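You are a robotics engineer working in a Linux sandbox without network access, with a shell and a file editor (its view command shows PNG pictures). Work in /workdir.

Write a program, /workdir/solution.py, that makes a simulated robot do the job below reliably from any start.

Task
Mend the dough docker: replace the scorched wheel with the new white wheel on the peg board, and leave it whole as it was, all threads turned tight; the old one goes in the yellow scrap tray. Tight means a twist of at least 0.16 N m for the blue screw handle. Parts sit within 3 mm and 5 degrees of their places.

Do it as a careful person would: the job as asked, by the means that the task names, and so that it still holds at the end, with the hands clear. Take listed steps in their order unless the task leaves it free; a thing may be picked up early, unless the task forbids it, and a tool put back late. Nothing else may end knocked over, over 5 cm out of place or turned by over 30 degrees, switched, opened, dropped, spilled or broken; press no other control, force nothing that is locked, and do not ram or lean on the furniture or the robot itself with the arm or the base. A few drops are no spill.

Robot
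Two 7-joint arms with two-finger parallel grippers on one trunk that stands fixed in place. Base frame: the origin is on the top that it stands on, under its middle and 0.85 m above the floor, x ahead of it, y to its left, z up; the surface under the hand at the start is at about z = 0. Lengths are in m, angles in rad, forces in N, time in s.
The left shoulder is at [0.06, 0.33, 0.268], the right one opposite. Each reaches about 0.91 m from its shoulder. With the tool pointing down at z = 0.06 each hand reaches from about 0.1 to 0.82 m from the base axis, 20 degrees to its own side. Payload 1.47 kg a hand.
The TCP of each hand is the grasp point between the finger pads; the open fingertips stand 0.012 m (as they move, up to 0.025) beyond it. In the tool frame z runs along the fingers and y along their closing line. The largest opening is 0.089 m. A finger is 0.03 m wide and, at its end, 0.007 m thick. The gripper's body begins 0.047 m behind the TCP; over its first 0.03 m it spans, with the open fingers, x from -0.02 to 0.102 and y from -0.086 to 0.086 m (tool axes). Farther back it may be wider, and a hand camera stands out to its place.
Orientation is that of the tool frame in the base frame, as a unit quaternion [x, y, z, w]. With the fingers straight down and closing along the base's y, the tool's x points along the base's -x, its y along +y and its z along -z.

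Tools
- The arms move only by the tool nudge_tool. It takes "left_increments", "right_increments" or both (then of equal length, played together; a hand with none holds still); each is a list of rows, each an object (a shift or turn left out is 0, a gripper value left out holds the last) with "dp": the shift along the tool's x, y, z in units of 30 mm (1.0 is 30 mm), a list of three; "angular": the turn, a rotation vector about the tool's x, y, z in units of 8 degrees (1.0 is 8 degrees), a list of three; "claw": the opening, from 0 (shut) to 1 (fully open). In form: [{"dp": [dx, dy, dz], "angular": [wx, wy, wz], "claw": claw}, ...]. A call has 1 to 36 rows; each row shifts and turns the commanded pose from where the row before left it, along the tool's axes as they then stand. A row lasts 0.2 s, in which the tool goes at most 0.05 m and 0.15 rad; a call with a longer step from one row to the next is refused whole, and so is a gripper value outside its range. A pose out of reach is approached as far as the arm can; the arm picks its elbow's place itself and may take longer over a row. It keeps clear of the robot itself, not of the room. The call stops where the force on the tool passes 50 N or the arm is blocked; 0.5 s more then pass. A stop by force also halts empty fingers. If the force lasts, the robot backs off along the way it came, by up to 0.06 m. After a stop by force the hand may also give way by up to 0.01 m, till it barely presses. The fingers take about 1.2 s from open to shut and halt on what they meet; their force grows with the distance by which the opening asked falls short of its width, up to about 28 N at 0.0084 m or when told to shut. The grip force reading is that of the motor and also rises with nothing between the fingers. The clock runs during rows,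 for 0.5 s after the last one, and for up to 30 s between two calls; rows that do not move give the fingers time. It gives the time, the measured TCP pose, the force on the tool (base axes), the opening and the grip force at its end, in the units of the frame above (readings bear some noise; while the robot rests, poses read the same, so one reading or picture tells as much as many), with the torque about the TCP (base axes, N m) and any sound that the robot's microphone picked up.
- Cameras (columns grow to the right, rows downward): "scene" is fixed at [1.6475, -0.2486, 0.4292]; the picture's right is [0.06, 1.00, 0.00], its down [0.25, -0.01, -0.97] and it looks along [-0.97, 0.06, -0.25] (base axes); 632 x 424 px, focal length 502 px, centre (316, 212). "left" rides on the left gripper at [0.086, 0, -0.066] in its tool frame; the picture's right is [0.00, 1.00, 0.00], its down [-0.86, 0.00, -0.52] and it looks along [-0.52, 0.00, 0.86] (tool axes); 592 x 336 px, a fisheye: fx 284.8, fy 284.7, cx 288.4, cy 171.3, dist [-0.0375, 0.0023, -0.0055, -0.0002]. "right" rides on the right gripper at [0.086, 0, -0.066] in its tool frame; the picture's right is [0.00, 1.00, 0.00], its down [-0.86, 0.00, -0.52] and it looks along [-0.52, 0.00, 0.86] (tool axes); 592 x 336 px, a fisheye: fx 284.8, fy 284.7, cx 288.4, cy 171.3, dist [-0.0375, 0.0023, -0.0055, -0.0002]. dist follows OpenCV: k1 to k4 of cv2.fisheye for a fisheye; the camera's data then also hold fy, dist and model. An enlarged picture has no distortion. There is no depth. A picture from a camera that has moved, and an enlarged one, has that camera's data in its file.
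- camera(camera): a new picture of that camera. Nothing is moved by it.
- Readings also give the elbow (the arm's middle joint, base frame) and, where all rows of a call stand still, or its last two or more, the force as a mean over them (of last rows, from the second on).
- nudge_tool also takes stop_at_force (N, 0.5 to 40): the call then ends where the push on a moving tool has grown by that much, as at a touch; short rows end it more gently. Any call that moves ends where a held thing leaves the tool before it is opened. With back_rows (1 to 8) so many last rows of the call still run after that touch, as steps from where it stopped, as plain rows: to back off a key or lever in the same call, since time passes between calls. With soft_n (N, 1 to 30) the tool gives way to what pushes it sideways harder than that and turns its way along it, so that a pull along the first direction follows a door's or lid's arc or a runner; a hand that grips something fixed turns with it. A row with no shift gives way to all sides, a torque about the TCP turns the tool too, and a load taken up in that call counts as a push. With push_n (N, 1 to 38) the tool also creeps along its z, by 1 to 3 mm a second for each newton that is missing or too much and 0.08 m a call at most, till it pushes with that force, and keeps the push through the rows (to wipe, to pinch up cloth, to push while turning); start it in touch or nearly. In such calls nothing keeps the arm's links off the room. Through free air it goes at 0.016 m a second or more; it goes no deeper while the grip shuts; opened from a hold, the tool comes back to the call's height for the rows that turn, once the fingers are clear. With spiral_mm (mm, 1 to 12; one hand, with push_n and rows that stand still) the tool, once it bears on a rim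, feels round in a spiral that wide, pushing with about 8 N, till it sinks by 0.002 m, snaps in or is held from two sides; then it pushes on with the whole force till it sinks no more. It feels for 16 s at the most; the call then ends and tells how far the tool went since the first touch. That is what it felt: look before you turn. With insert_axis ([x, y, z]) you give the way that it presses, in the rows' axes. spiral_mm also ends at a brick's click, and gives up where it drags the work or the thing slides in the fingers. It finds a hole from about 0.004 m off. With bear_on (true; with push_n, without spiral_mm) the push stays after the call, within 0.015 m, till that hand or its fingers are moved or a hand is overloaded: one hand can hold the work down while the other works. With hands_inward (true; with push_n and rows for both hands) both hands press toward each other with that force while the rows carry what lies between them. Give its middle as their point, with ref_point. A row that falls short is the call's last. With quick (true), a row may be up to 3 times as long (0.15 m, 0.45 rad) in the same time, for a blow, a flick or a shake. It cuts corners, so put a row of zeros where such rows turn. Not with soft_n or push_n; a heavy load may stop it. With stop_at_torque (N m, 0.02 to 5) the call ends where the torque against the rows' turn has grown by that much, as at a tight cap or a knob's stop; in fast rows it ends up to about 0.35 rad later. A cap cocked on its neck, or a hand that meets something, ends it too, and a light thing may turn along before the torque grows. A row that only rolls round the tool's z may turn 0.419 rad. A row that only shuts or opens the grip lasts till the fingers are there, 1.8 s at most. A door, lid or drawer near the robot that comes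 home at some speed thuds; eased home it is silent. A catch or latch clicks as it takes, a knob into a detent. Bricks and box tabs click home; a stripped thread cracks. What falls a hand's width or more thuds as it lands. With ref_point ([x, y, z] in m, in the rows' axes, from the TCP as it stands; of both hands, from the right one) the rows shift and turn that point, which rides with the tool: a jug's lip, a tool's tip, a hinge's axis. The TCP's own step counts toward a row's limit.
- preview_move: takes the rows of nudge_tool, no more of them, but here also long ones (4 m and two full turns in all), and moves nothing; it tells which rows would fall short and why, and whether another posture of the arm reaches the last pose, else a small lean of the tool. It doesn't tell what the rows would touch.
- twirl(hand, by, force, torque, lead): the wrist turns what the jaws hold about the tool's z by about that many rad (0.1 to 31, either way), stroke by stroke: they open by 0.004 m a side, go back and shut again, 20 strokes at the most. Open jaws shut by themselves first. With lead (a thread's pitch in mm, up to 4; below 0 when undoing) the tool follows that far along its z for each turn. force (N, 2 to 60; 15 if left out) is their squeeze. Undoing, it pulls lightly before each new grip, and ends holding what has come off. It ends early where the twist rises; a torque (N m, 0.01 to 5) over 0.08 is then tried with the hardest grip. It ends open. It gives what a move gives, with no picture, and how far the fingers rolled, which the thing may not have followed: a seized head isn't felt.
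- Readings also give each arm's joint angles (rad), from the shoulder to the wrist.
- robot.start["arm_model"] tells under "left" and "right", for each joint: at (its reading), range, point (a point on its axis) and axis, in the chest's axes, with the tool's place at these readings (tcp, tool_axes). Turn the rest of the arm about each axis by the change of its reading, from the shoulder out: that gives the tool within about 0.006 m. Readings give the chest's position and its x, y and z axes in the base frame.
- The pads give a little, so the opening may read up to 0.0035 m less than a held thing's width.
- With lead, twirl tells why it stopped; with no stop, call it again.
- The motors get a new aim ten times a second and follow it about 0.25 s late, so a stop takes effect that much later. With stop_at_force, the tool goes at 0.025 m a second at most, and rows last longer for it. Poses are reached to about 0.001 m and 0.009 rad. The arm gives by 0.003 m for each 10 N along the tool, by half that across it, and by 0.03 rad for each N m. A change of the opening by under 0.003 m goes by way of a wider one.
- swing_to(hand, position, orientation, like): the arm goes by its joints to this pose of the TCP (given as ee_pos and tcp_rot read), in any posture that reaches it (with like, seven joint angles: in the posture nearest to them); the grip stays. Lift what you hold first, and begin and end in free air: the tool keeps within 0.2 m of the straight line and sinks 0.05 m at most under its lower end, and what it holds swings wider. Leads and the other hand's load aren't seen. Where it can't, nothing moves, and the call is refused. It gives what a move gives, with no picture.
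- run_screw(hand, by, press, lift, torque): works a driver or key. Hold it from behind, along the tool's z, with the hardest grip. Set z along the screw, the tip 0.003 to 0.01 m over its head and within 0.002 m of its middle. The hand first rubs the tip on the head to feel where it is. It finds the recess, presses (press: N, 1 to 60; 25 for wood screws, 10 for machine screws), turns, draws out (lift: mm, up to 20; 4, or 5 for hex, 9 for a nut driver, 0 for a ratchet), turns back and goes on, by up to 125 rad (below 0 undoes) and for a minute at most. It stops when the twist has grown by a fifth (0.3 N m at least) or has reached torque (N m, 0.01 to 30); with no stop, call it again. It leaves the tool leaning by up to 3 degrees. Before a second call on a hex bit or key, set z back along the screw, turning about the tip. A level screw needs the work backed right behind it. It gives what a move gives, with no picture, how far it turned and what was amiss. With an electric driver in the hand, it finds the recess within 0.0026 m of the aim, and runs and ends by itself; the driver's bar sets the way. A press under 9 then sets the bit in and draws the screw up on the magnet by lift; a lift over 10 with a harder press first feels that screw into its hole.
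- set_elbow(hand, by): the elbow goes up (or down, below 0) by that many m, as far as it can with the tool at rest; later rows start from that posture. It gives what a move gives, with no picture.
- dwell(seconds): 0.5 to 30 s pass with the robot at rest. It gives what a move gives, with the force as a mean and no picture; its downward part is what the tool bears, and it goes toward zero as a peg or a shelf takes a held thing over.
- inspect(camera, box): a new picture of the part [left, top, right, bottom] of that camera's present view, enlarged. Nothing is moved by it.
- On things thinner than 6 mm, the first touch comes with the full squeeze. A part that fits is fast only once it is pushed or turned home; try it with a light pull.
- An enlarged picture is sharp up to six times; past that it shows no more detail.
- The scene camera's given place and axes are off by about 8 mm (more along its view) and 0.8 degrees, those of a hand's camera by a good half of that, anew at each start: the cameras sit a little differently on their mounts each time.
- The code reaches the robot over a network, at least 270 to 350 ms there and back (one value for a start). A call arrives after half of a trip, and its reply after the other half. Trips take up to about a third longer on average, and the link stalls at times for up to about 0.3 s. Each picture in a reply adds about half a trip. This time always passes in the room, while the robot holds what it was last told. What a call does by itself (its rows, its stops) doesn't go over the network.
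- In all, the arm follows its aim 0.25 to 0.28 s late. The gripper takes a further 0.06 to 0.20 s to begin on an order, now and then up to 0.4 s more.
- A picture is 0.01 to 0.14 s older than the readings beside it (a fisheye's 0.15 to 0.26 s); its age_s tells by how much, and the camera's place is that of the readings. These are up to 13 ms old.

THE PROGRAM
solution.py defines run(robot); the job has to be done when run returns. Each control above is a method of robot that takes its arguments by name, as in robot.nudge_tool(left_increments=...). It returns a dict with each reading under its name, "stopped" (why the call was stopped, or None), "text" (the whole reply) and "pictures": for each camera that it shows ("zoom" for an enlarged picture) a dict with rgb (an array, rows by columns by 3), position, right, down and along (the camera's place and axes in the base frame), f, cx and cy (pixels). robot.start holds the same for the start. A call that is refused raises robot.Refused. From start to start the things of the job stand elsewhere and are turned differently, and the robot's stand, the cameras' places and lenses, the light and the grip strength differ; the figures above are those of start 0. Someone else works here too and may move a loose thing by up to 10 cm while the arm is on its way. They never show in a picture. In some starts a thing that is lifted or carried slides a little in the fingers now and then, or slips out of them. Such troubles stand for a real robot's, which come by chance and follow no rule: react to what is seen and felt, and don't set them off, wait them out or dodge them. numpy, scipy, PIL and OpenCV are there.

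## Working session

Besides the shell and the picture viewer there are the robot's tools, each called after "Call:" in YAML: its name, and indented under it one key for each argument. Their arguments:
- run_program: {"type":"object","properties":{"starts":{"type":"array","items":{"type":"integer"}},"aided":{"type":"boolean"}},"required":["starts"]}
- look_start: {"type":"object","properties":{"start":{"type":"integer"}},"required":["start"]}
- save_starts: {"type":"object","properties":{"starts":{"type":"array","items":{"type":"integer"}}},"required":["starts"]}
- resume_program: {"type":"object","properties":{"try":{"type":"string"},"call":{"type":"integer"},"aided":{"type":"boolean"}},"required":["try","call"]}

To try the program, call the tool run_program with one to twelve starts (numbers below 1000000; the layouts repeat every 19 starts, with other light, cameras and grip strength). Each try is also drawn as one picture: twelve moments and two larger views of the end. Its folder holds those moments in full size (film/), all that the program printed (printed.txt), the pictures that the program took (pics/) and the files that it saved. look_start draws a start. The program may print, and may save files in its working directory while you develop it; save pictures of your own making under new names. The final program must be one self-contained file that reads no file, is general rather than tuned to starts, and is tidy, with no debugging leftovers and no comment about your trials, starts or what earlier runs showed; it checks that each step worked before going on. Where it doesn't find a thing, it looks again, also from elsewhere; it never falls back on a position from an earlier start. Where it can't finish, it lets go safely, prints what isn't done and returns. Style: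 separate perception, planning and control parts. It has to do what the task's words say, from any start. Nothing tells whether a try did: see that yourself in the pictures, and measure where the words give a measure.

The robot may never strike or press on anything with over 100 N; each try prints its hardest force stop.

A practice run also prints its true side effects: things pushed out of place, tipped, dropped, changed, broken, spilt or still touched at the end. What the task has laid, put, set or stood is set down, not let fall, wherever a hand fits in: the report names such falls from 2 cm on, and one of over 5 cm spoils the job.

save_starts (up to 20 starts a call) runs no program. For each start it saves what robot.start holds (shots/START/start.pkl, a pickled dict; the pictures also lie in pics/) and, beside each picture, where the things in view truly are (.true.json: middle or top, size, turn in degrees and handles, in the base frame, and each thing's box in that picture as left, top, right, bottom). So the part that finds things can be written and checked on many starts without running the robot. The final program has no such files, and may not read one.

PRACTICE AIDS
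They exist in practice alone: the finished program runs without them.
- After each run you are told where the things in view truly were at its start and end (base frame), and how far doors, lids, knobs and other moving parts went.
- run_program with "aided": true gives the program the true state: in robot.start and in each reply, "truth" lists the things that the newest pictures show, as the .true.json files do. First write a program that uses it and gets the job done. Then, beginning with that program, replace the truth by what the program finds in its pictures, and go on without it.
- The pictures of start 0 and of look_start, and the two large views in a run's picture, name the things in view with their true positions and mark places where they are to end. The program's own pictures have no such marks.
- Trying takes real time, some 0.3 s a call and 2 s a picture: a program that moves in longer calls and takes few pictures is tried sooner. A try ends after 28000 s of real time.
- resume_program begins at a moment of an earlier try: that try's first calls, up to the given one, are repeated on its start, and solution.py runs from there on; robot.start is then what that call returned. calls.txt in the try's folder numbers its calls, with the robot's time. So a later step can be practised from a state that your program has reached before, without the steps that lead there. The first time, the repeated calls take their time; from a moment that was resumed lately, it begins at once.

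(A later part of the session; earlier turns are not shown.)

```bash
cd /workdir; ls; ls dev runs; cat dev/ctl0.py; cat dev/e4.py
```

```text
dev
pics
runs
shots
solution.py
start0
tmp
dev:
base.py
ctl0.py
e1.py
e2.py
e3.py
e4.py
lg.sh
mont.py
show.py

runs:
002_start0
003_start13
004_start13
005_start13
006_start10
006_start15
006_start16
006_start2
006_start6
006_start7
007_start10
007_start13
007_start15
007_start16
007_start6
007_start7
008_start0
008_start1
008_start11
008_start3
008_start4
008_start5
008_start8
008_start9
import math, time, json, pickle
import numpy as np, cv2
from scipy.spatial.transform import Rotation as Rot
D = math.radians
def tool_axes(yaw, pitch=0.0):
    return (Rot.from_euler('z', yaw) * Rot.from_euler('y', math.pi - pitch)).as_matrix()
def project(pic, P):
    d = np.atleast_2d(P) - pic['position']
    x, y, z = d @ pic['right'], d @ pic['down'], d @ pic['along']
    if pic.get('model') == 'fisheye':
        r = np.hypot(x, y) + 1e-12; th = np.arctan2(r, z); k = pic['dist']
        td = th*(1+k[0]*th**2+k[1]*th**4+k[2]*th**6+k[3]*th**8)
        return np.stack([pic['cx']+pic['f']*td*x/r, pic['cy']+pic['fy']*td*y/r], -1)
    return np.stack([pic['cx']+pic['f']*x/z, pic['cy']+pic['f']*y/z], -1)
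LOG = []
class Timed:
    def __init__(s, robot):
        s._r = robot; s.start = robot.start; s.Refused = robot.Refused; s.t0 = time.time(); s.clock = robot.start.get('clock', 0); s.n = 0
        s.last = robot.start
    def __getattr__(s, name):
        def call(**k):
            t = time.time(); r = getattr(s._r, name)(**k); s.n += 1
            c = r.get('clock', s.clock)
            s.info = f'[{s.n} {name} real {time.time()-t:.1f} sim {c-s.clock:.1f} tot {time.time()-s.t0:.0f}]'; s.clock = c
            if 'clock' in r: s.last = r
            return r
        return call
class Arm:
    def __init__(s, robot, name, yaw=0.0, pitch=0.0):
        s.robot, s.name = robot, name
        s.take(robot.start); s.cp = s.p.copy(); s.yaw = yaw; s.pitch = pitch
    def take(s, r):
        s.r = r
        s.p = np.array(r[s.name+'_ee_pos']); s.R = Rot.from_quat(r[s.name+'_tcp_rot']).as_matrix()
        s.w = r[s.name+'_gripper_width']; s.f = np.array(r[s.name+'_contact_force']); s.q = r[s.name+'_joint angles']
        return r
    def rows(s, p, yaw=None, pitch=None, step=0.045, claw=None):
        yaw = s.yaw if yaw is None else yaw; pitch = s.pitch if pitch is None else pitch
        p = np.array(p, float); dist = np.linalg.norm(p-s.cp)
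        only_roll = abs(pitch) < 1e-6 and abs(s.pitch) < 1e-6 and dist < 0.004
        n = max(1, math.ceil(dist/step), math.ceil(math.hypot(yaw-s.yaw, pitch-s.pitch)/(0.41 if only_roll else 0.145)))
        Rs = [tool_axes(s.yaw+(yaw-s.yaw)*i/n, s.pitch+(pitch-s.pitch)*i/n) for i in range(n+1)]
        out = []
        for a, b in zip(Rs, Rs[1:]):
            row = dict(dp=np.round(a.T @ (p-s.cp)/n/0.03, 7).tolist(), angular=np.round(Rot.from_matrix(a.T@b).as_rotvec()/D(8), 7).tolist())
            if claw is not None: row['claw'] = float(np.clip(claw/0.089, 0, 1))
            out.append(row)
        s.cp, s.yaw, s.pitch = p, yaw, pitch
        return out
    def claw(s, w):
        return [dict(claw=float(np.clip(w/0.089, 0, 1)))]
    def run(s, rows, tag='', **k):
        for i in range(0, len(rows), 36):
            r = s.take(s.robot.nudge_tool(**{s.name+'_increments': rows[i:i+36]}, **k))
            if r['stopped']: break
        rv = Rot.from_matrix(s.R @ tool_axes(s.yaw, s.pitch).T).as_rotvec()
        print(s.robot.info, tag, s.name, s.p, 'err', np.round((s.p-s.cp)*1e3,1), np.round(np.degrees(rv),1), 'f', s.f, 'tq', r[s.name+'_torque'], 'w', s.w, r[s.name+'_finger_force'], 'q', s.q[3], s.q[6], r['stopped'] or '', [l for l in r['text'].split('\n') if not l.startswith(('left','right','chest','clock','stopped'))] or '')
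        return r
    def move(s, p, yaw=None, pitch=None, step=0.045, claw=None, tag='', **k):
        return s.run(s.rows(p, yaw, pitch, step, claw), tag, **k)
    def snap(s, tag, pts=None, full=None):
        if pts is None:
            r = s.robot.camera(camera=s.name); pic = r['pictures'][s.name]; s.full = pic
        else:
            uv = project(s.full, pts); lo, hi = uv.min(0), uv.max(0); c = (lo+hi)/2; h = max(28, (hi-lo).max()/2+12)
            box = [max(0,c[0]-h), max(0,c[1]-h), min(592,c[0]+h), min(336,c[1]+h)]
            r = s.robot.inspect(camera=s.name, box=[int(b) for b in box]); pic = r['pictures']['zoom']
        LOG.append(dict(tag=tag, arm=s.name, pic=pic, p=s.p.copy(), R=s.R.copy(), yaw=s.yaw, pitch=s.pitch, w=s.w, truth=r.get('truth')))
        return r
def cyl(c, r, z0, z1):
    a = np.linspace(0, 2*np.pi, 12, endpoint=False)
    return np.array([[c[0]+r*math.cos(t), c[1]+r*math.sin(t), z] for t in a for z in (z0, z1)])
def save():
    pickle.dump(LOG, open('log.pkl','wb'))
import sys
def tipz(w):
    return 0.012 + math.sqrt(0.055**2-(0.035465-(0.089-w)/2)**2)-0.04204
def run(robot):
    out = sys.stdout; sys.stdout = open('log.txt','w',buffering=1)
    robot = Timed(robot)
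    tr = robot.start['truth']
    h = np.array([t for t in tr if t['name']=='blue screw handle'][0]['centre']); h[:2] = np.round(h[:2]/0.00707107)*0.00707107
    nw = np.array([t for t in tr if t['name']=='white wheel' and t['centre'][2]<0.05][0]['centre'])
    tray = np.array([t for t in tr if t['name']=='docker scrap'][0]['top'])
    L, Rr = Arm(robot,'left'), Arm(robot,'right')
    mount = {}
    for a in (L,Rr):
        p = robot.start['pictures'][a.name]; mount[a.name] = (a.R.T@(p['position']-a.p), [a.R.T@p[k] for k in ('right','down','along')], p)
    def zoom(a, tag, pts):
        t,ax,p = mount[a.name]
        a.full = dict(p, position=a.p+a.R@t, right=a.R@ax[0], down=a.R@ax[1], along=a.R@ax[2])
        return a.snap(tag, pts)
    def near(r, name, p):
        c = [t for t in r['truth'] if t['name']==name and 'centre' in t]
        c = [t for t in c if (t['centre'][2]<0.06)==(p[2]<0.06)] or c
        if not c: print('  truth lacks', name); return dict(centre=list(p),yaw=0,foot_top_z=[p[2]-0.037,0])
        t = min(c, key=lambda t: np.linalg.norm(np.array(t['centre'])-p)); print('  truth', name, t['centre'], t['yaw'], t['tilt']); return t
    def settle(a, p, yaw=None, pitch=None, claw=None, tag='settle', step=0.045):
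        p = np.array(p)
        a.run(a.rows(p, yaw, pitch, claw=claw, step=step)+[{}]*2, tag)
        for i in range(2):
            if np.linalg.norm(a.p-p) < 0.0006: break
            a.run(a.rows(a.cp+0.8*(p-a.p))+[{}]*2, ' fix')
    def guard(a, dz, f=3, step=0.0012, tag='guard'):
        off = a.cp-a.p
        r = a.move(a.cp+[0,0,dz], step=step, stop_at_force=f, tag=tag)
        if r['stopped']: a.cp[2] = a.p[2]
        return bool(r['stopped'])
    # parking
    g = np.array([[x,y] for x in np.arange(0.16,0.55,0.01) for y in np.arange(-0.2,0.3,0.01)])
    br = h[:2]+[-0.198,-0.212]; u = np.array([math.cos(D(147)),math.sin(D(147))])
    dbr = np.linalg.norm(g-br-np.clip((g-br)@u,-.105,.105)[:,None]*u,axis=1)
    dist = lambda p: np.linalg.norm(g-np.array(p)[:2],axis=1)
    ok = (dbr>0.06)&(dist(h)>0.15)&(dist(nw)>0.11)&((g-h[:2])@[.707,.707]<0.03)&(dist([0,0])>0.19)&(dist([.06,.33])>0.24)&(dist([.06,.33])<0.62)&(dist([.06,-.33])>0.22)&(dist(tray)>0.15)
    spots = {}
    for n in ('collar','wheel','spacer','handle'):
        o = ok.copy()
        for s in spots.values(): o &= dist(s) > (0.12 if n=='handle' else 0.085)
        spots[n] = g[o][np.argmin(dist(h)[o])]
    print(spots)
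    parts = dict(collar=('steel collar',0.034,0.215,0.012), wheel=('white wheel',0.054,0.2012,0.0138), spacer=('red spacer',0.026,0.1892,0.012), new=('white wheel',0.054,0.1754,0.0138))
    Y = D(60)
    try:
        Rr.move([0.22,-0.36,0.42], D(-30))
        settle(L,[h[0],h[1],0.345], D(15), claw=0.044)
        print(L.r['text'])
        y0 = min((D(135+60*k) for k in range(-5,5)), key=lambda y: abs(y-(L.yaw-L.q[6]-D(150))))
        print('y0', math.degrees(y0))
        L.move(L.cp, y0)
        settle(L,[h[0],h[1],0.292], step=0.03)
        for i in range(12):
            L.run(L.claw(0 if i==0 else 0.021),'close') if i==0 else None
            L.run((L.claw(0.021) if i else [])+L.rows(L.cp+[0,0,0.00104], y0+D(300)),'stroke')
            if i>=6:
                z = L.cp[2]
                if not guard(L,0.004,3,0.001,'pull'): break
                L.cp[2]=z
            L.run(L.claw(0.042)+L.rows(L.cp,y0),'back')
        L.run(L.claw(0)+L.rows(L.cp+[0,0,0.02],step=0.01),'lift')
        r = zoom(L,'hand_handle',cyl(h,0.017,0.25,0.33)); t = near(r,'blue screw handle',h); hb = L.p[2]-t['foot_top_z'][0]
        s = spots['handle']
        L.run(L.rows([s[0],s[1],L.cp[2]],step=0.035)+L.rows(L.cp,Y)+L.rows([s[0],s[1],hb+0.008],step=0.035)+[{}],'carry')
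        guard(L,-0.014); L.run(L.claw(0.045)+L.rows([s[0],s[1],0.15],step=0.03),'leave')
        L.run([{}]*2); L.snap('table_handle_full'); zoom(L,'table_handle',cyl(s,0.02,0,0.075))
        for n in ('collar','wheel','spacer'):
            name,w,z0,H = parts[n]; tz = tipz(w)+0.002
            L.run(L.rows([L.cp[0],L.cp[1],0.29],Y,claw=w+0.018))
            settle(L,[h[0],h[1],0.29]); zoom(L,'stack_'+n,cyl(h,0.03,z0,0.245))
            settle(L,[h[0],h[1],z0+tz],step=0.02)
            L.run(L.claw(0),'close'); r=zoom(L,'gripped_'+n,cyl(h,0.03,z0,z0+H)); near(r,name,np.array([h[0],h[1],z0+H/2]))
            L.run(L.rows([L.cp[0],L.cp[1],0.26+tz],step=0.012)+[{}],'lift'); r=zoom(L,'hand_'+n,cyl(h,0.03,0.26,0.26+H)); near(r,name,np.array([h[0],h[1],0.26+H/2]))
            s = spots[n]
            L.run(L.rows([s[0],s[1],L.cp[2]],step=0.035)+L.rows([s[0],s[1],tz+0.008],step=0.035)+[{}],'carry')
            guard(L,-0.014); L.run(L.claw(w+0.018)+L.rows([s[0],s[1],0.10],step=0.03)+[{}]*2,'leave')
            L.snap('table_'+n+'_full'); near(zoom(L,'table_'+n,cyl(s,0.035,0,H)),name,np.array([s[0],s[1],0.007]))
        L.run(L.rows([L.cp[0],L.cp[1],0.33],claw=0.089)+L.rows([0.33,0.06,0.43], D(20), D(-22))+[{}]*2); L.snap('overview')
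        L.move([0.22,0.36,0.42], D(40), 0)
        P = D(15); zc = 0.1823; ax = tool_axes(0,P)[:,2]; off = -ax*0.0165
        settle(Rr,np.array([h[0],h[1],0.275])+off, 0, P, claw=0.074); zoom(Rr,'stack_scorched',cyl(h,0.03,0.175,0.245))
        settle(Rr,np.array([h[0],h[1],zc+0.008])+off,step=0.02); guard(Rr,-0.008)
        Rr.run(Rr.claw(0),'close'); near(zoom(Rr,'gripped_scorched',cyl(h,0.03,0.175,0.19)),'scorched wheel',h)
        Rr.run(Rr.rows(Rr.cp+[0,0,0.088],step=0.012)+[{}],'lift'); near(zoom(Rr,'hand_scorched',cyl(h,0.03,0.263,0.277)),'scorched wheel',h)
        off = -tool_axes(D(-45),P)[:,2]*0.0165
        Rr.run(Rr.rows(np.array([tray[0],tray[1],0.27])+off,D(-45),step=0.035)+Rr.rows(np.array([tray[0],tray[1],0.11])+off,step=0.035)+[{}]*2,'carry'); r=Rr.snap('tray_full')
        tray = np.array([t for t in r['truth'] if t['name']=='docker scrap'][0]['top']); print(tray)
        settle(Rr,np.array([tray[0],tray[1],0.045])+off,step=0.03); Rr.move(Rr.cp+[0,0,-0.023],step=0.012); guard(Rr,-0.016)
        Rr.run(Rr.claw(0.061)+Rr.rows(Rr.cp+[0,0,0.024],step=0.012)+Rr.rows(Rr.cp+[0,0,0.08],step=0.03)+[{}]*2,'leave'); near(Rr.snap('tray_done'),'scorched wheel',tray)
        Rr.run(Rr.rows(Rr.cp+[0,0,0.2])+Rr.rows([0.22,-0.36,0.42],D(-30),0))
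        spots['new'] = nw[:2]
        for n in ('new','spacer','wheel','collar'):
            name,w,z0,H = parts[n]; tz = tipz(w)+0.002; s = spots[n]; zb = 0.02 if n=='new' else 0.0
            L.run(L.rows([L.cp[0],L.cp[1],max(L.cp[2],0.29)],claw=w+0.018)+L.rows([s[0],s[1],0.29],Y)+L.rows([s[0],s[1],0.10+zb])+[{}]*2)
            for k in range(3):
                t = near(L.snap('again_'+n+'_full'),name,np.array([s[0],s[1],zb+H/2])); s = np.array(t['centre'][:2])
                yaw = Y + D((t['yaw']+15-60+15)%30-15) if 'wheel' in name else Y
                settle(L,[s[0],s[1],zb+tz],yaw,step=0.03)
                t = near(zoom(L,'between_'+n,cyl(s,0.03,zb,zb+H)),name,np.array([s[0],s[1],zb+H/2]))
                if np.linalg.norm(t['centre'][:2]-s)<0.002: break
                s = np.array(t['centre'][:2]); L.move(L.cp+[0,0,0.08]); L.run(L.rows([s[0],s[1],0.10+zb])+[{}]*2)
            L.run(L.claw(0),'close')
            L.run(L.rows(L.cp+[0,0,0.02],step=0.01)+L.rows([s[0],s[1],0.26+tz],step=0.035),'lift')
            settle(L,[h[0],h[1],0.253+tz],Y,step=0.035)
            t = near(zoom(L,'over_'+n,cyl(h,0.03,0.24,0.253+H)),name,np.array([h[0],h[1],0.253+H/2]))
            d = h[:2]-t['centre'][:2]
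            if np.linalg.norm(d)>0.001: L.move(L.cp+[d[0],d[1],0])
            if not guard(L,z0+tz+0.006-L.cp[2],6,0.004,'thread'): guard(L,-0.010)
            L.run(L.claw(w+0.018)+L.rows([L.cp[0],L.cp[1],0.29],step=0.025)+[{}]*2,'leave')
            near(zoom(L,'done_'+n,cyl(h,0.03,z0,0.245)),name,np.array([h[0],h[1],z0+H/2]))
        s = spots['handle']
        L.run(L.rows([s[0],s[1],0.29],Y,claw=0.044)+L.rows([s[0],s[1],0.15])+[{}]*2)
        t = near(L.snap('again_handle_full'),'blue screw handle',np.array([s[0],s[1],0.037])); s = t['centre']
        yaw = Y + D((t['yaw']-60+30)%60-30)
        settle(L,[s[0],s[1],0.15],yaw); settle(L,[s[0],s[1],0.062],step=0.03); zoom(L,'between_handle',cyl(s,0.017,0,0.074))
        L.run(L.claw(0),'close')
        L.run(L.rows([s[0],s[1],0.325],step=0.035)+L.rows([h[0],h[1],0.325],step=0.035),'carry')
        L.move(L.cp,y0+D(300)); settle(L,[h[0],h[1],0.312])
        t = near(zoom(L,'over_handle',cyl(h,0.017,0.24,0.32)),'blue screw handle',h)
        d = h[:2]-t['centre'][:2]
        if np.linalg.norm(d)>0.001: L.move(L.cp+[d[0],d[1],0])
        guard(L,-0.018,3,0.001,'seat')
        L.run(L.rows(L.cp+[0,0,-0.001])+[{}]*2,'press')
        for i in range(12):
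            ya = L.yaw
            r = L.run(L.rows(L.cp+[0,0,-0.00104], y0) if i<7 else sum((L.rows(L.cp+[0,0,-0.00104/30], ya-D(10)*(k+1)) for k in range(30)),[]),'stroke',stop_at_torque=0.12)
            if r['stopped']:
                y = math.atan2(-L.R[1,0],-L.R[0,0]); y += round((y0+D(150)-y)/(2*math.pi))*2*math.pi; L.yaw = y; L.cp[2] = L.p[2]; print('yaw', math.degrees(y))
                L.run([{}]*3,'hold')
                for k in range(14):
                    r = L.run(L.rows(L.cp,L.yaw-D(3))+[{}]*2,'tighten')
                    if abs(r['left_torque'][2])>0.27: break
                break
            if i<2:
                z = L.cp[2]; e = guard(L,0.004,3,0.001,'pull'); print('engaged', e)
                if not e:
                    guard(L,-0.008,3,0.001,'seat'); L.run(L.rows(L.cp,y0+D(300))); L.run(L.rows(L.cp+[0,0,-0.002])+[{}]*2,'press'); continue
            L.run(L.claw(0.042)+L.rows(L.cp,y0+D(300))+L.claw(0),'back')
        L.run(L.claw(0.05)+L.rows([L.cp[0],L.cp[1],0.345],step=0.02)+[{}]*2,'leave')
        near(zoom(L,'done_handle',cyl(h,0.03,0.2,0.304)),'blue screw handle',h)
    finally:
        save(); sys.stdout = out; print(robot.info)
```

```bash
cd /workdir; cat dev/lg.sh dev/show.py; ls runs/008_start0 runs/008_start0/film | head -50; wc runs/008_start0/log.txt
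```

```text
sed -e 's/nudge_tool real [0-9.]* sim [0-9.]* tot [0-9]*//; s/ q [-0-9. ]*/ /; s/the force on the tool changed.*//; s/  */ /g; s/\] \[[-0-9. ]*\] f/] f/; s/ tq \[[^]]*, / tq /; s/ (left hand)//; s/ left / /' $1 | grep -v -E '^(left|right_|chest|clock)' | grep -v ' fix ' | cut -c1-260
import sys,pickle,cv2,numpy as np
def mont(ims,cols,H,out,labels=None):
    o=[]
    for i,im in enumerate(ims):
        s=H/im.shape[0]; im=cv2.resize(im,(round(im.shape[1]*s),H),interpolation=cv2.INTER_AREA if s<1 else cv2.INTER_CUBIC)
        if labels: cv2.putText(im,str(labels[i]),(4,14),0,0.45,(255,255,0),1)
        o.append(im)
    W=max(i.shape[1] for i in o)
    o=[cv2.copyMakeBorder(i,0,0,0,W-i.shape[1],0) for i in o]
    while len(o)%cols: o.append(np.zeros_like(o[0]))
    cv2.imwrite(out,np.vstack([np.hstack(o[i:i+cols]) for i in range(0,len(o),cols)])[...,::-1])
runs/008_start0:
calls.txt
film
film.png
log.pkl
log.txt
pics
printed.txt
solution.py

runs/008_start0/film:
00_0s.png
01_16s.png
02_49s.png
03_72s.png
04_94s.png
05_118s.png
06_145s.png
07_186s.png
08_223s.png
09_265s.png
10_332s.png
11_382s.png
  197  6189 32607 runs/008_start0/log.txt
```

```bash
cd /workdir; bash dev/lg.sh runs/008_start0/log.txt | sed -n '/tray/,$p' | head -5;  bash dev/lg.sh runs/008_start0/log.txt | tail -n +75 | head -50
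```

```text
[95 ] settle right [ 0.6678 -0.159 0.0596] err [-1.2 1. -1.3] f [-0.7 -0.5 -0.3] tq -0.01] w 0.0545 27.4 
[98 ] right [ 0.6698 -0.1597 0.0386] err [-0.1 1.9 -0.7] f [ 0.2 0.3 -0.8] tq -0.01] w 0.0545 26.7 
[99 ] guard right [ 0.669 -0.1603 0.0295] err [-0.9 1.3 6.2] f [-0.2 0.5 0.6] tq 0.03] w 0.0545 27.2 stopped in row 11 (right hand): 
[100 ] leave right [ 0.6683 -0.1601 0.1347] err [-1.6 1.5 1.2] f [-0.1 -1. -0.1] tq 0.02] w 0.0606 0.0 
 truth scorched wheel [0.671, -0.163, 0.011] 92.0 0
[102 ] right [ 0.2158 -0.3611 0.4205] err [-4.2 -1.1 0.5] f [-0.8 0.1 1.2] tq -0.03] w 0.0606 0.0 
[103 ] [0.4379 0.05 0.2344] err [ 34.9 -34. 114.4] f [-0.3 -0.6 0.5] tq 0.01] w 0.0718 0.0 
 truth white wheel [0.403, 0.084, 0.027] 137.0 0
[105 ] settle [0.4503 0.0754 0.1619] err [ 47.3 -8.6 118. ] f [-0.7 -0.7 -0.2] tq 0.0] w 0.0718 0.0 
 truth white wheel [0.405, 0.08, 0.031] 140.0 21
[109 ] [0.4073 0.0481 0.1136] err [ 69.7 -39.1 99.3] f [-0.2 -0.6 0.4] tq 0.0] w 0.072 0.4 
[110 ] [0.4418 0.0477 0.2332] err [ 36.8 -32.3 113.2] f [ 0.9 -0.2 0. ] tq 0.0] w 0.072 0.1 
 truth white wheel [0.405, 0.083, 0.027] 136.0 0
[112 ] settle [0.4537 0.0741 0.1627] err [ 48.7 -8.9 118.8] f [-0.2 -0.5 -0.4] tq 0.03] w 0.072 0.1 
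 truth white wheel [0.414, 0.068, 0.027] 127.0 1
[116 ] [0.4111 0.0477 0.1102] err [ 71.6 -38.3 96. ] f [0.2 0.5 0.4] tq 0.01] w 0.0724 0.2 
[117 ] [0.4567 0.0458 0.2341] err [ 42.7 -22.2 114.1] f [ 0.1 -0.1 -0.2] tq 0.0] w 0.0723 0.0 
 truth white wheel [0.411, 0.068, 0.027] 128.0 0
[119 ] settle [0.4681 0.0675 0.1627] err [ 57.1 -0.5 118.8] f [0. 0.7 0.5] tq -0.01] w 0.0723 0.0 
 truth white wheel [0.417, 0.044, 0.027] 112.0 0
[123 ] [0.4165 0.029 0.1088] err [ 83.1 -36.8 92.9] f [-0.3 -0.3 0.3] tq 0.01] w 0.0723 0.3 
[124 ] [0.4732 0.0284 0.2329] err [ 56.2 -15.6 112.9] f [ 0. -0.5 1.2] tq 0.04] w 0.072 0.2 
[125 ] close [0.4731 0.0284 0.2325] err [ 56.1 -15.6 112.5] f [0.8 0.4 0.7] tq -0.03] w 0.0 22.8 
[126 ] lift [ 0.4431 -0.0243 0.3847] err [ 26.1 -68.3 100.8] f [-1.1 0.5 0.7] tq -0.01] w 0.0 22.9 
[127 ] settle [0.5594 0.0046 0.4093] err [ 22. 18.7 132.4] f [-0.9 0.4 0.7] tq -0.04] w 0.0 22.5 
 truth white wheel [0.538, -0.014, 0.157] 136.0 0
[131 ] thread [ 0.5644 -0.0313 0.3236] err [ 75. 23. 118.3] f [ 0.1 -0.7 0.2] tq -0.01] w 0.0 22.8 
[132 ] guard [ 0.5661 -0.0277 0.314 ] err [ 76.7 26.6 118.7] f [ 0.4 -0.3 0.1] tq -0.02] w 0.0 22.4 
[133 ] leave [ 0.5569 -0.0431 0.3587] err [67.5 11.2 68.7] f [ 0.6 -0.1 0.3] tq 0.0] w 0.0723 0.0 
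 truth white wheel [0.538, -0.014, 0.157] 136.0 0
[135 ] [ 0.5419 -0.0651 0.3466] err [201.9 44.9 246.6] f [-0.4 0.3 -0.6] tq 0.0] w 0.0445 0.0 
 truth red spacer [0.439, -0.056, 0.013] 146.0 90
[137 ] settle [0.5934 0.0552 0.3202] err [154.4 111.2 293.4] f [1.1 0.8 0.5] tq 0.01] w 0.0445 0.3 
 truth red spacer [0.439, -0.056, 0.013] 146.0 90
[141 ] close [0.6129 0.0191 0.1477] err [433.7 225.4 454.1] f [ 0.1 -0.5 -0.1] tq 0.0] w 0.0001 17.2 ['stops so far: 2, the hardest at 56 N']
[142 ] lift [0.6095 0.054 0.4015] err [170.5 110. 114.7] f [ 1.1 -0.6 -0.2] tq -0.04] w 0.0001 17.2 ['stops so far: 2, the hardest at 56 N']
[143 ] settle [0.6234 0.0848 0.4109] err [ 86. 98.9 131.1] f [0.2 0. 0.7] tq 0.04] w 0.0001 17.2 ['stops so far: 2, the hardest at 56 N']
 truth red spacer [0.537, -0.014, 0.17] 134.0 0
[147 ] thread [ 0.584 -0.0657 0.2996] err [200.4 49.2 77.6] f [-0.2 0.1 -0.2] tq -0.01] w 0.0001 17.2 ['stops so far: 2, the hardest at 56 N']
[148 ] guard [ 0.5858 -0.0635 0.2904] err [202.2 51.4 78.4] f [-0.7 -0.4 -0.4] tq -0.01] w 0.0001 17.2 ['stops so far: 2, the hardest at 56 N']
[149 ] leave [ 0.5835 -0.0654 0.3006] err [199.9 49.5 10.6] f [ 1.3 -0.6 0.8] tq -0.03] w 0.0442 0.0 ['stops so far: 2, the hardest at 56 N']
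 truth red spacer [0.537, -0.014, 0.17] 134.0 0
[151 ] [0.5556 0.0227 0.2064] err [175.6 52.7 106.4] f [-1.6 0.9 4.5] tq -0.08] w 0.0724 0.1 stopped in row 9: the force on the tool passed its limit at 74 N (the readings are from after the stop); the commanded pose is now the measured one ['stops so far: 3, 
 truth white wheel [0.381, -0.03, 0.007] 136.0 0
[153 ] settle [0.5628 0.0205 0.2063] err [181.8 50.5 182.4] f [0.1 0.6 4.5] tq -0.05] w 0.0724 0.0 stopped in row 3: the force on the tool passed its limit at 76 N (the readings are from after the stop); the commanded pose is now the measured one ['stops so fa
 truth white wheel [0.381, -0.03, 0.007] 136.0 0
[157 ] close [0.5673 0.0107 0.2055] err [478.9 117.3 472.8] f [-0.8 -0.5 2.9] tq 0.0] w 0.0 22.5 ['stops so far: 6, the hardest at 76 N']
[158 ] lift [0.5786 0.1236 0.5353] err [197.6 153.6 251.4] f [ 0.5 -0.7 0.2] tq -0.01] w 0.0 22.4 ['stops so far: 6, the hardest at 76 N']
[159 ] settle [0.5796 0.1255 0.5347] err [ 42.2 139.6 257.8] f [ 0. -0.8 0.2] tq 0.0] w 0.0 23.1 ['stops so far: 6, the hardest at 76 N']
 truth white wheel [0.537, -0.013, 0.157] 134.0 0
```

```bash
cd /workdir; bash dev/lg.sh runs/008_start8/log.txt | grep -n -E '^\[1(3[2-9]|4[0-6])|truth' | tail -32 | cut -c1-230; echo; bash dev/lg.sh runs/008_start1/log.txt | tail -42 | cut -c1-150
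```

```text
52: truth white wheel [0.51, -0.061, 0.007] 138.0 0
57: truth red spacer [0.608, 0.056, 0.196] 137.0 0
59: truth red spacer [0.607, 0.057, 0.264] 137.0 0
63: truth red spacer [0.401, 0.14, 0.006] 137.0 0
70: truth scorched wheel [0.608, 0.056, 0.183] 137.0 0
72: truth scorched wheel [0.608, 0.056, 0.27] 137.0 0
79: truth scorched wheel [0.742, -0.089, 0.011] 100.0 0
82: truth white wheel [0.432, 0.032, 0.027] 134.0 0
84: truth white wheel [0.432, 0.032, 0.027] 134.0 0
88: truth white wheel [0.608, 0.057, 0.26] 135.0 0
92: truth white wheel [0.608, 0.056, 0.183] 136.0 0
94: truth red spacer [0.401, 0.14, 0.006] 137.0 0
96: truth red spacer [0.401, 0.14, 0.006] 137.0 0
100: truth red spacer [0.608, 0.056, 0.258] 137.0 0
101:[132 ] thread [0.6087 0.0563 0.2229] err [1. 1.6 0.9] f [ 0.6 -0.3 -0.2] tq -0.01] w 0.0251 28.1 
102:[133 ] guard [0.6089 0.056 0.2173] err [1.2 1.3 5.3] f [-0.5 -0.1 1.3] tq -0.01] w 0.0251 27.4 stopped in row 7: 
103:[134 ] leave [0.6077 0.0573 0.2902] err [0. 2.6 0.2] f [-0.5 0.3 0.4] tq 0.01] w 0.0432 0.1 
104: truth red spacer [0.609, 0.056, 0.195] 137.0 0
105:[136 ] [0.5647 0.0058 0.291 ] err [ 54.7 65.8 191. ] f [0.5 0.3 0.4] tq 0.0] w 0.0723 0.1 
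106: truth white wheel [0.51, -0.061, 0.007] 138.0 0
107:[138 ] settle [0.5642 0.0037 0.2305] err [ 54.2 64.7 206.6] f [0.2 0. 0.3] tq 0.03] w 0.0723 0.0 
108: truth white wheel [0.51, -0.061, 0.007] 138.0 0
109:[142 ] close [0.5642 0.0036 0.2307] err [140.8 168. 537.6] f [-0.1 0.8 -1.2] tq 0.0] w 0.0 23.2 
110:[143 ] lift [0.5642 0.0036 0.2308] err [ 54.2 64.6 -53.1] f [0.1 0.7 0.4] tq 0.0] w 0.0 22.5 
111:[144 ] settle [0.5991 0.0434 0.2291] err [ -9. -13.2 -47.8] f [-3.4 -3.9 1.4] tq 0.01] w 0.0 22.1 stopped in row 5: the force on the tool passed its limit at 81 N (the readings are from after the stop); the commanded pose is n
112: truth white wheel [0.607, 0.056, 0.182] 134.0 0
116: truth white wheel [0.607, 0.057, 0.182] 135.0 0
118: truth steel collar [0.491, 0.15, 0.006] 137.0 0
120: truth steel collar [0.491, 0.15, 0.006] 137.0 0
124: truth steel collar [0.608, 0.057, 0.258] 137.0 0
128: truth steel collar [0.608, 0.056, 0.207] 135.0 0
130: truth blue screw handle [0.39, -0.071, 0.037] 120.0 0

[174 ] guard [ 0.5389 -0.0131 0.2421] err [2.2 5. 4.7] f [ 0.3 -0.2 0. ] tq -0.02] w 0.0333 28.6 stopped in row 9: 
[175 ] leave [ 0.5378 -0.01 0.2892] err [ 1.1 8.1 -0.8] f [0.2 0.9 0.2] tq 0.01] w 0.0521 0.1 
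 truth steel collar [0.538, -0.014, 0.221] 137.0 0
[177 ] [ 0.3103 -0.1054 0.1498] err [ 0.3 4.6 -0.2] f [0.6 0.3 0.2] tq 0.0] w 0.0442 0.0 
 truth blue screw handle [0.31, -0.11, 0.037] 120.0 0
[179 ] settle [ 0.3104 -0.1054 0.1499] err [ 0.4 4.6 -0.1] f [-0.4 -0.3 -0.4] tq 0.0] w 0.0442 0.0 
[182 ] settle [ 0.3126 -0.1049 0.0606] err [ 2.6 5.1 -1.4] f [0.4 0.1 0.1] tq 0.0] w 0.0442 0.0 
[186 ] close [ 0.3097 -0.1096 0.0626] err [ 2. 5.8 -0.8] f [-0.1 0.2 -0.1] tq 0.0] w 0.026 28.0 
[187 ] carry [ 0.5405 -0.0094 0.3228] err [ 3.1 4.7 -2.2] f [ 0.3 -0.6 -0.3] tq 0.0] w 0.026 27.8 
[188 ] [ 0.5393 -0.0099 0.3244] err [ 1.9 4.2 -0.6] f [ 0.2 0.1 -0.9] tq -0.01] w 0.026 28.1 
[189 ] settle [ 0.5388 -0.0093 0.3113] err [ 1.4 4.8 -0.7] f [-0.2 -0.9 0.4] tq 0.01] w 0.026 27.3 
 truth blue screw handle [0.538, -0.014, 0.286] 15.0 0
[193 ] seat [ 0.5369 -0.0129 0.2997] err [1.4 5.5 4.6] f [ 0.9 -0.1 -1.6] tq 0.0] w 0.026 27.4 stopped in row 15: 
[194 ] press [ 0.537 -0.013 0.2997] err [1.5 5.4 1. ] f [ 0.2 -0.9 -0.5] tq 0.01] w 0.026 27.8 
[195 ] stroke [ 0.5374 -0.013 0.2986] err [1.9 5.4 0.9] f [-0.4 -0.7 -0.4] tq 0.02] w 0.026 27.7 
[196 ] pull [ 0.5373 -0.0134 0.2986] err [ 1.8 5. -3.1] f [ 0.3 0. -0.7] tq 0.02] w 0.026 28.5 stopped in row 5: 
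engaged True
[197 ] back [ 0.5371 -0.013 0.2994] err [1.6 5.4 0.8] f [-0.2 -0.3 0.6] tq 0.01] w 0.026 27.9 
[198 ] stroke [ 0.5363 -0.0134 0.2986] err [0.8 5. 1. ] f [-0.1 -2.6 2.9] tq 0.06] w 0.026 27.9 
[199 ] pull [ 0.5372 -0.0138 0.2984] err [ 1.7 4.6 -3.2] f [ 0.2 0.1 -0.2] tq 0.01] w 0.026 28.2 stopped in row 4: 
engaged True
[200 ] back [ 0.5363 -0.0134 0.2988] err [0.8 5. 0.4] f [1.4 0.2 1.6] tq 0.03] w 0.026 28.4 
[201 ] stroke [ 0.5368 -0.0137 0.2977] err [1.3 4.7 0.3] f [-0.7 0.1 1.7] tq 0.04] w 0.026 27.5 
[202 ] back [ 0.537 -0.0133 0.2977] err [1.5 5.1 0.3] f [-0.8 -0.5 0. ] tq 0.03] w 0.026 27.9 
[203 ] stroke [ 0.5368 -0.0135 0.2968] err [1.3 4.9 0.5] f [-0.9 -1.6 1.1] tq -0.01] w 0.026 28.2 
[204 ] back [ 0.5371 -0.0138 0.2949] err [ 1.6 4.6 -1.4] f [-0.2 -0.8 -0.4] tq 0.0] w 0.026 27.4 
[205 ] stroke [ 0.5371 -0.0128 0.2942] err [ 1.6 5.6 -1.1] f [ 0.4 -2.5 0.8] tq 0.0] w 0.026 28.2 
[206 ] back [ 0.5374 -0.0133 0.2951] err [ 1.9 5.1 -0.2] f [ 0.5 -0.1 0.1] tq 0.0] w 0.026 27.8 
[207 ] stroke [ 0.5367 -0.0135 0.2941] err [ 1.2 4.9 -0.1] f [ 1.5 -3.5 2.3] tq 0.01] w 0.026 27.5 
[208 ] back [ 0.5377 -0.0145 0.2939] err [ 2.2 3.9 -0.3] f [-0.3 -0.3 0.2] tq -0.01] w 0.026 27.9 
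[209 ] stroke [ 0.5367 -0.0135 0.2929] err [ 1.2 4.9 -0.3] f [ 0.6 -0.6 3.1] tq 0.07] w 0.026 27.9 
[210 ] back [ 0.5357 -0.0128 0.2914] err [ 0.2 5.6 -1.8] f [ 0. -0.3 0.6] tq 0.01] w 0.026 27.8 
[211 ] stroke [ 0.537 -0.0128 0.2912] err [ 1.5 5.6 -1. ] f [ 0.9 1.2 -0.6] tq -0.12] w 0.026 27.5 stopped in row 7: the torque grew by the amount ask
yaw 266.92202743409194
[212 ] hold [ 0.5371 -0.0126 0.2912] err [1.6 5.8 0. ] f [0.6 0.4 0.5] tq -0.07] w 0.026 27.8 
[213 ] tighten [ 0.5372 -0.0127 0.2912] err [1.7 5.7 0. ] f [ 0.6 0.1 -0.5] tq 0.03] w 0.026 28.3 
[214 ] tighten [ 0.5366 -0.0125 0.2913] err [1.1 5.9 0.1] f [ 1.5 0.9 -0.3] tq 0.15] w 0.026 27.7 
[215 ] tighten [ 0.5372 -0.0123 0.2912] err [1.7 6.1 0. ] f [1.5 1.6 0.7] tq 0.23] w 0.026 27.7 
[216 ] tighten [ 0.5373 -0.0121 0.2913] err [1.8 6.3 0.1] f [2.3 0.1 0. ] tq 0.27] w 0.026 27.3 
[217 ] tighten [ 0.5371 -0.0121 0.2913] err [1.6 6.3 0.1] f [ 3.3 -0.6 -0.9] tq 0.28] w 0.026 28.3 
[218 ] leave [ 0.5361 -0.0144 0.3457] err [0.6 4. 0.7] f [-0.3 0.2 -0.6] tq 0.03] w 0.05 0.1 
 truth blue screw handle [0.537, -0.014, 0.267] 13.0 0
```

```bash
cd /workdir; grep -E '^\[(10[2-5]|109) ' runs/008_start0/log.txt | cut -c1-700; echo; grep -E '^\[(13[4-9]|14[0-4]) ' runs/008_start8/log.txt | cut -c1-500; grep -E '^ *(10[1-4]) ' runs/008_start0/calls.txt | cut -c1-600; head -5 runs/008_start0/calls.txt | cut -c1-300
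```

```text
[102 nudge_tool real 6.6 sim 4.8 tot 825]  right [ 0.2158 -0.3611  0.4205] err [-4.2 -1.1  0.5] [ 0.2 -0.4  0.2] f [-0.8  0.1  1.2] tq [-0.01, -0.03, -0.03] w 0.0606 0.0 q 2.169 -2.145  
[103 nudge_tool real 6.0 sim 4.5 tot 831]  left [0.4379 0.05   0.2344] err [ 34.9 -34.  114.4] [ 14.2 -17.3  39.8] f [-0.3 -0.6  0.5] tq [-0.01, 0.03, 0.01] w 0.0718 0.0 q 1.934 -1.227  
[105 nudge_tool real 2.8 sim 2.5 tot 837] settle left [0.4503 0.0754 0.1619] err [ 47.3  -8.6 118. ] [ 14.1 -17.6  39.7] f [-0.7 -0.7 -0.2] tq [0.0, 0.04, 0.0] w 0.0718 0.0 q 2.08 -1.253  
[109 nudge_tool real 2.7 sim 2.1 tot 849]  left [0.4073 0.0481 0.1136] err [ 69.7 -39.1  99.3] [ 14.  -17.7  39.7] f [-0.2 -0.6  0.4] tq [0.02, 0.02, 0.0] w 0.072 0.4 q 2.169 -1.07  

[134 nudge_tool real 7.3 sim 2.4 tot 964] leave left [0.6077 0.0573 0.2902] err [0.  2.6 0.2] [-0.   0.   0.3] f [-0.5  0.3  0.4] tq [0.02, 0.01, 0.01] w 0.0432 0.1 q 1.121 -1.18  
[136 nudge_tool real 2.4 sim 2.3 tot 969]  left [0.5647 0.0058 0.291 ] err [ 54.7  65.8 191. ] [ 0.1 -0.1  0.3] f [0.5 0.3 0.4] tq [-0.03, 0.03, 0.0] w 0.0723 0.1 q 1.204 -1.049  
[138 nudge_tool real 2.9 sim 2.5 tot 973] settle left [0.5642 0.0037 0.2305] err [ 54.2  64.7 206.6] [-0.2  0.  -0.5] f [0.2 0.  0.3] tq [-0.01, 0.02, 0.03] w 0.0723 0.0 q 1.405 -1.14  
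[139 nudge_tool real 1.9 sim 1.0 tot 975]  fix left [0.5641 0.0036 0.2309] err [ 97.5 116.4 372.2] [-0.3  0.1 -0.6] f [-0.8 -0.5  0.8] tq [0.03, -0.02, -0.03] w 0.0723 0.1 q 1.405 -1.14  
[140 nudge_tool real 1.4 sim 1.1 tot 977]  fix left [0.5641 0.0036 0.2308] err [140.7 168.  537.7] [-0.3  0.1 -0.6] f [-0.7  0.6 -0.6] tq [-0.02, -0.05, -0.01] w 0.0723 0.1 q 1.405 -1.14  
[142 nudge_tool real 2.5 sim 2.5 tot 981] close left [0.5642 0.0036 0.2307] err [140.8 168.  537.6] [-0.3  0.1 -0.3] f [-0.1  0.8 -1.2] tq [-0.01, -0.01, 0.0] w 0.0 23.2 q 1.405 -1.134  
[143 nudge_tool real 1.5 sim 1.1 tot 982] lift left [0.5642 0.0036 0.2308] err [ 54.2  64.6 -53.1] [-0.3  0.1 -0.3] f [0.1 0.7 0.4] tq [-0.01, -0.03, 0.0] w 0.0 22.5 q 1.405 -1.134  
[144 nudge_tool real 8.2 sim 1.7 tot 991] settle left [0.5991 0.0434 0.2291] err [ -9.  -13.2 -47.8] [-1.9  1.9 -3. ] f [-3.4 -3.9  1.4] tq [0.02, 0.02, 0.01] w 0.0 22.1 q 1.323 -1.328 stopped in row 5 (left hand): the force on the tool passed its limit at 81 N (the readings are from after the stop); the commanded pose is now the measured one ['stops so far: 1, the hardest at 81 N']
101 211.7 s camera
102 216.2 s nudge_tool
103 220.7 s nudge_tool
104 221.1 s camera
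1 2.2 s nudge_tool
2 5.1 s nudge_tool
3 6.6 s nudge_tool
4 7.7 s nudge_tool
5 9.4 s nudge_tool
```

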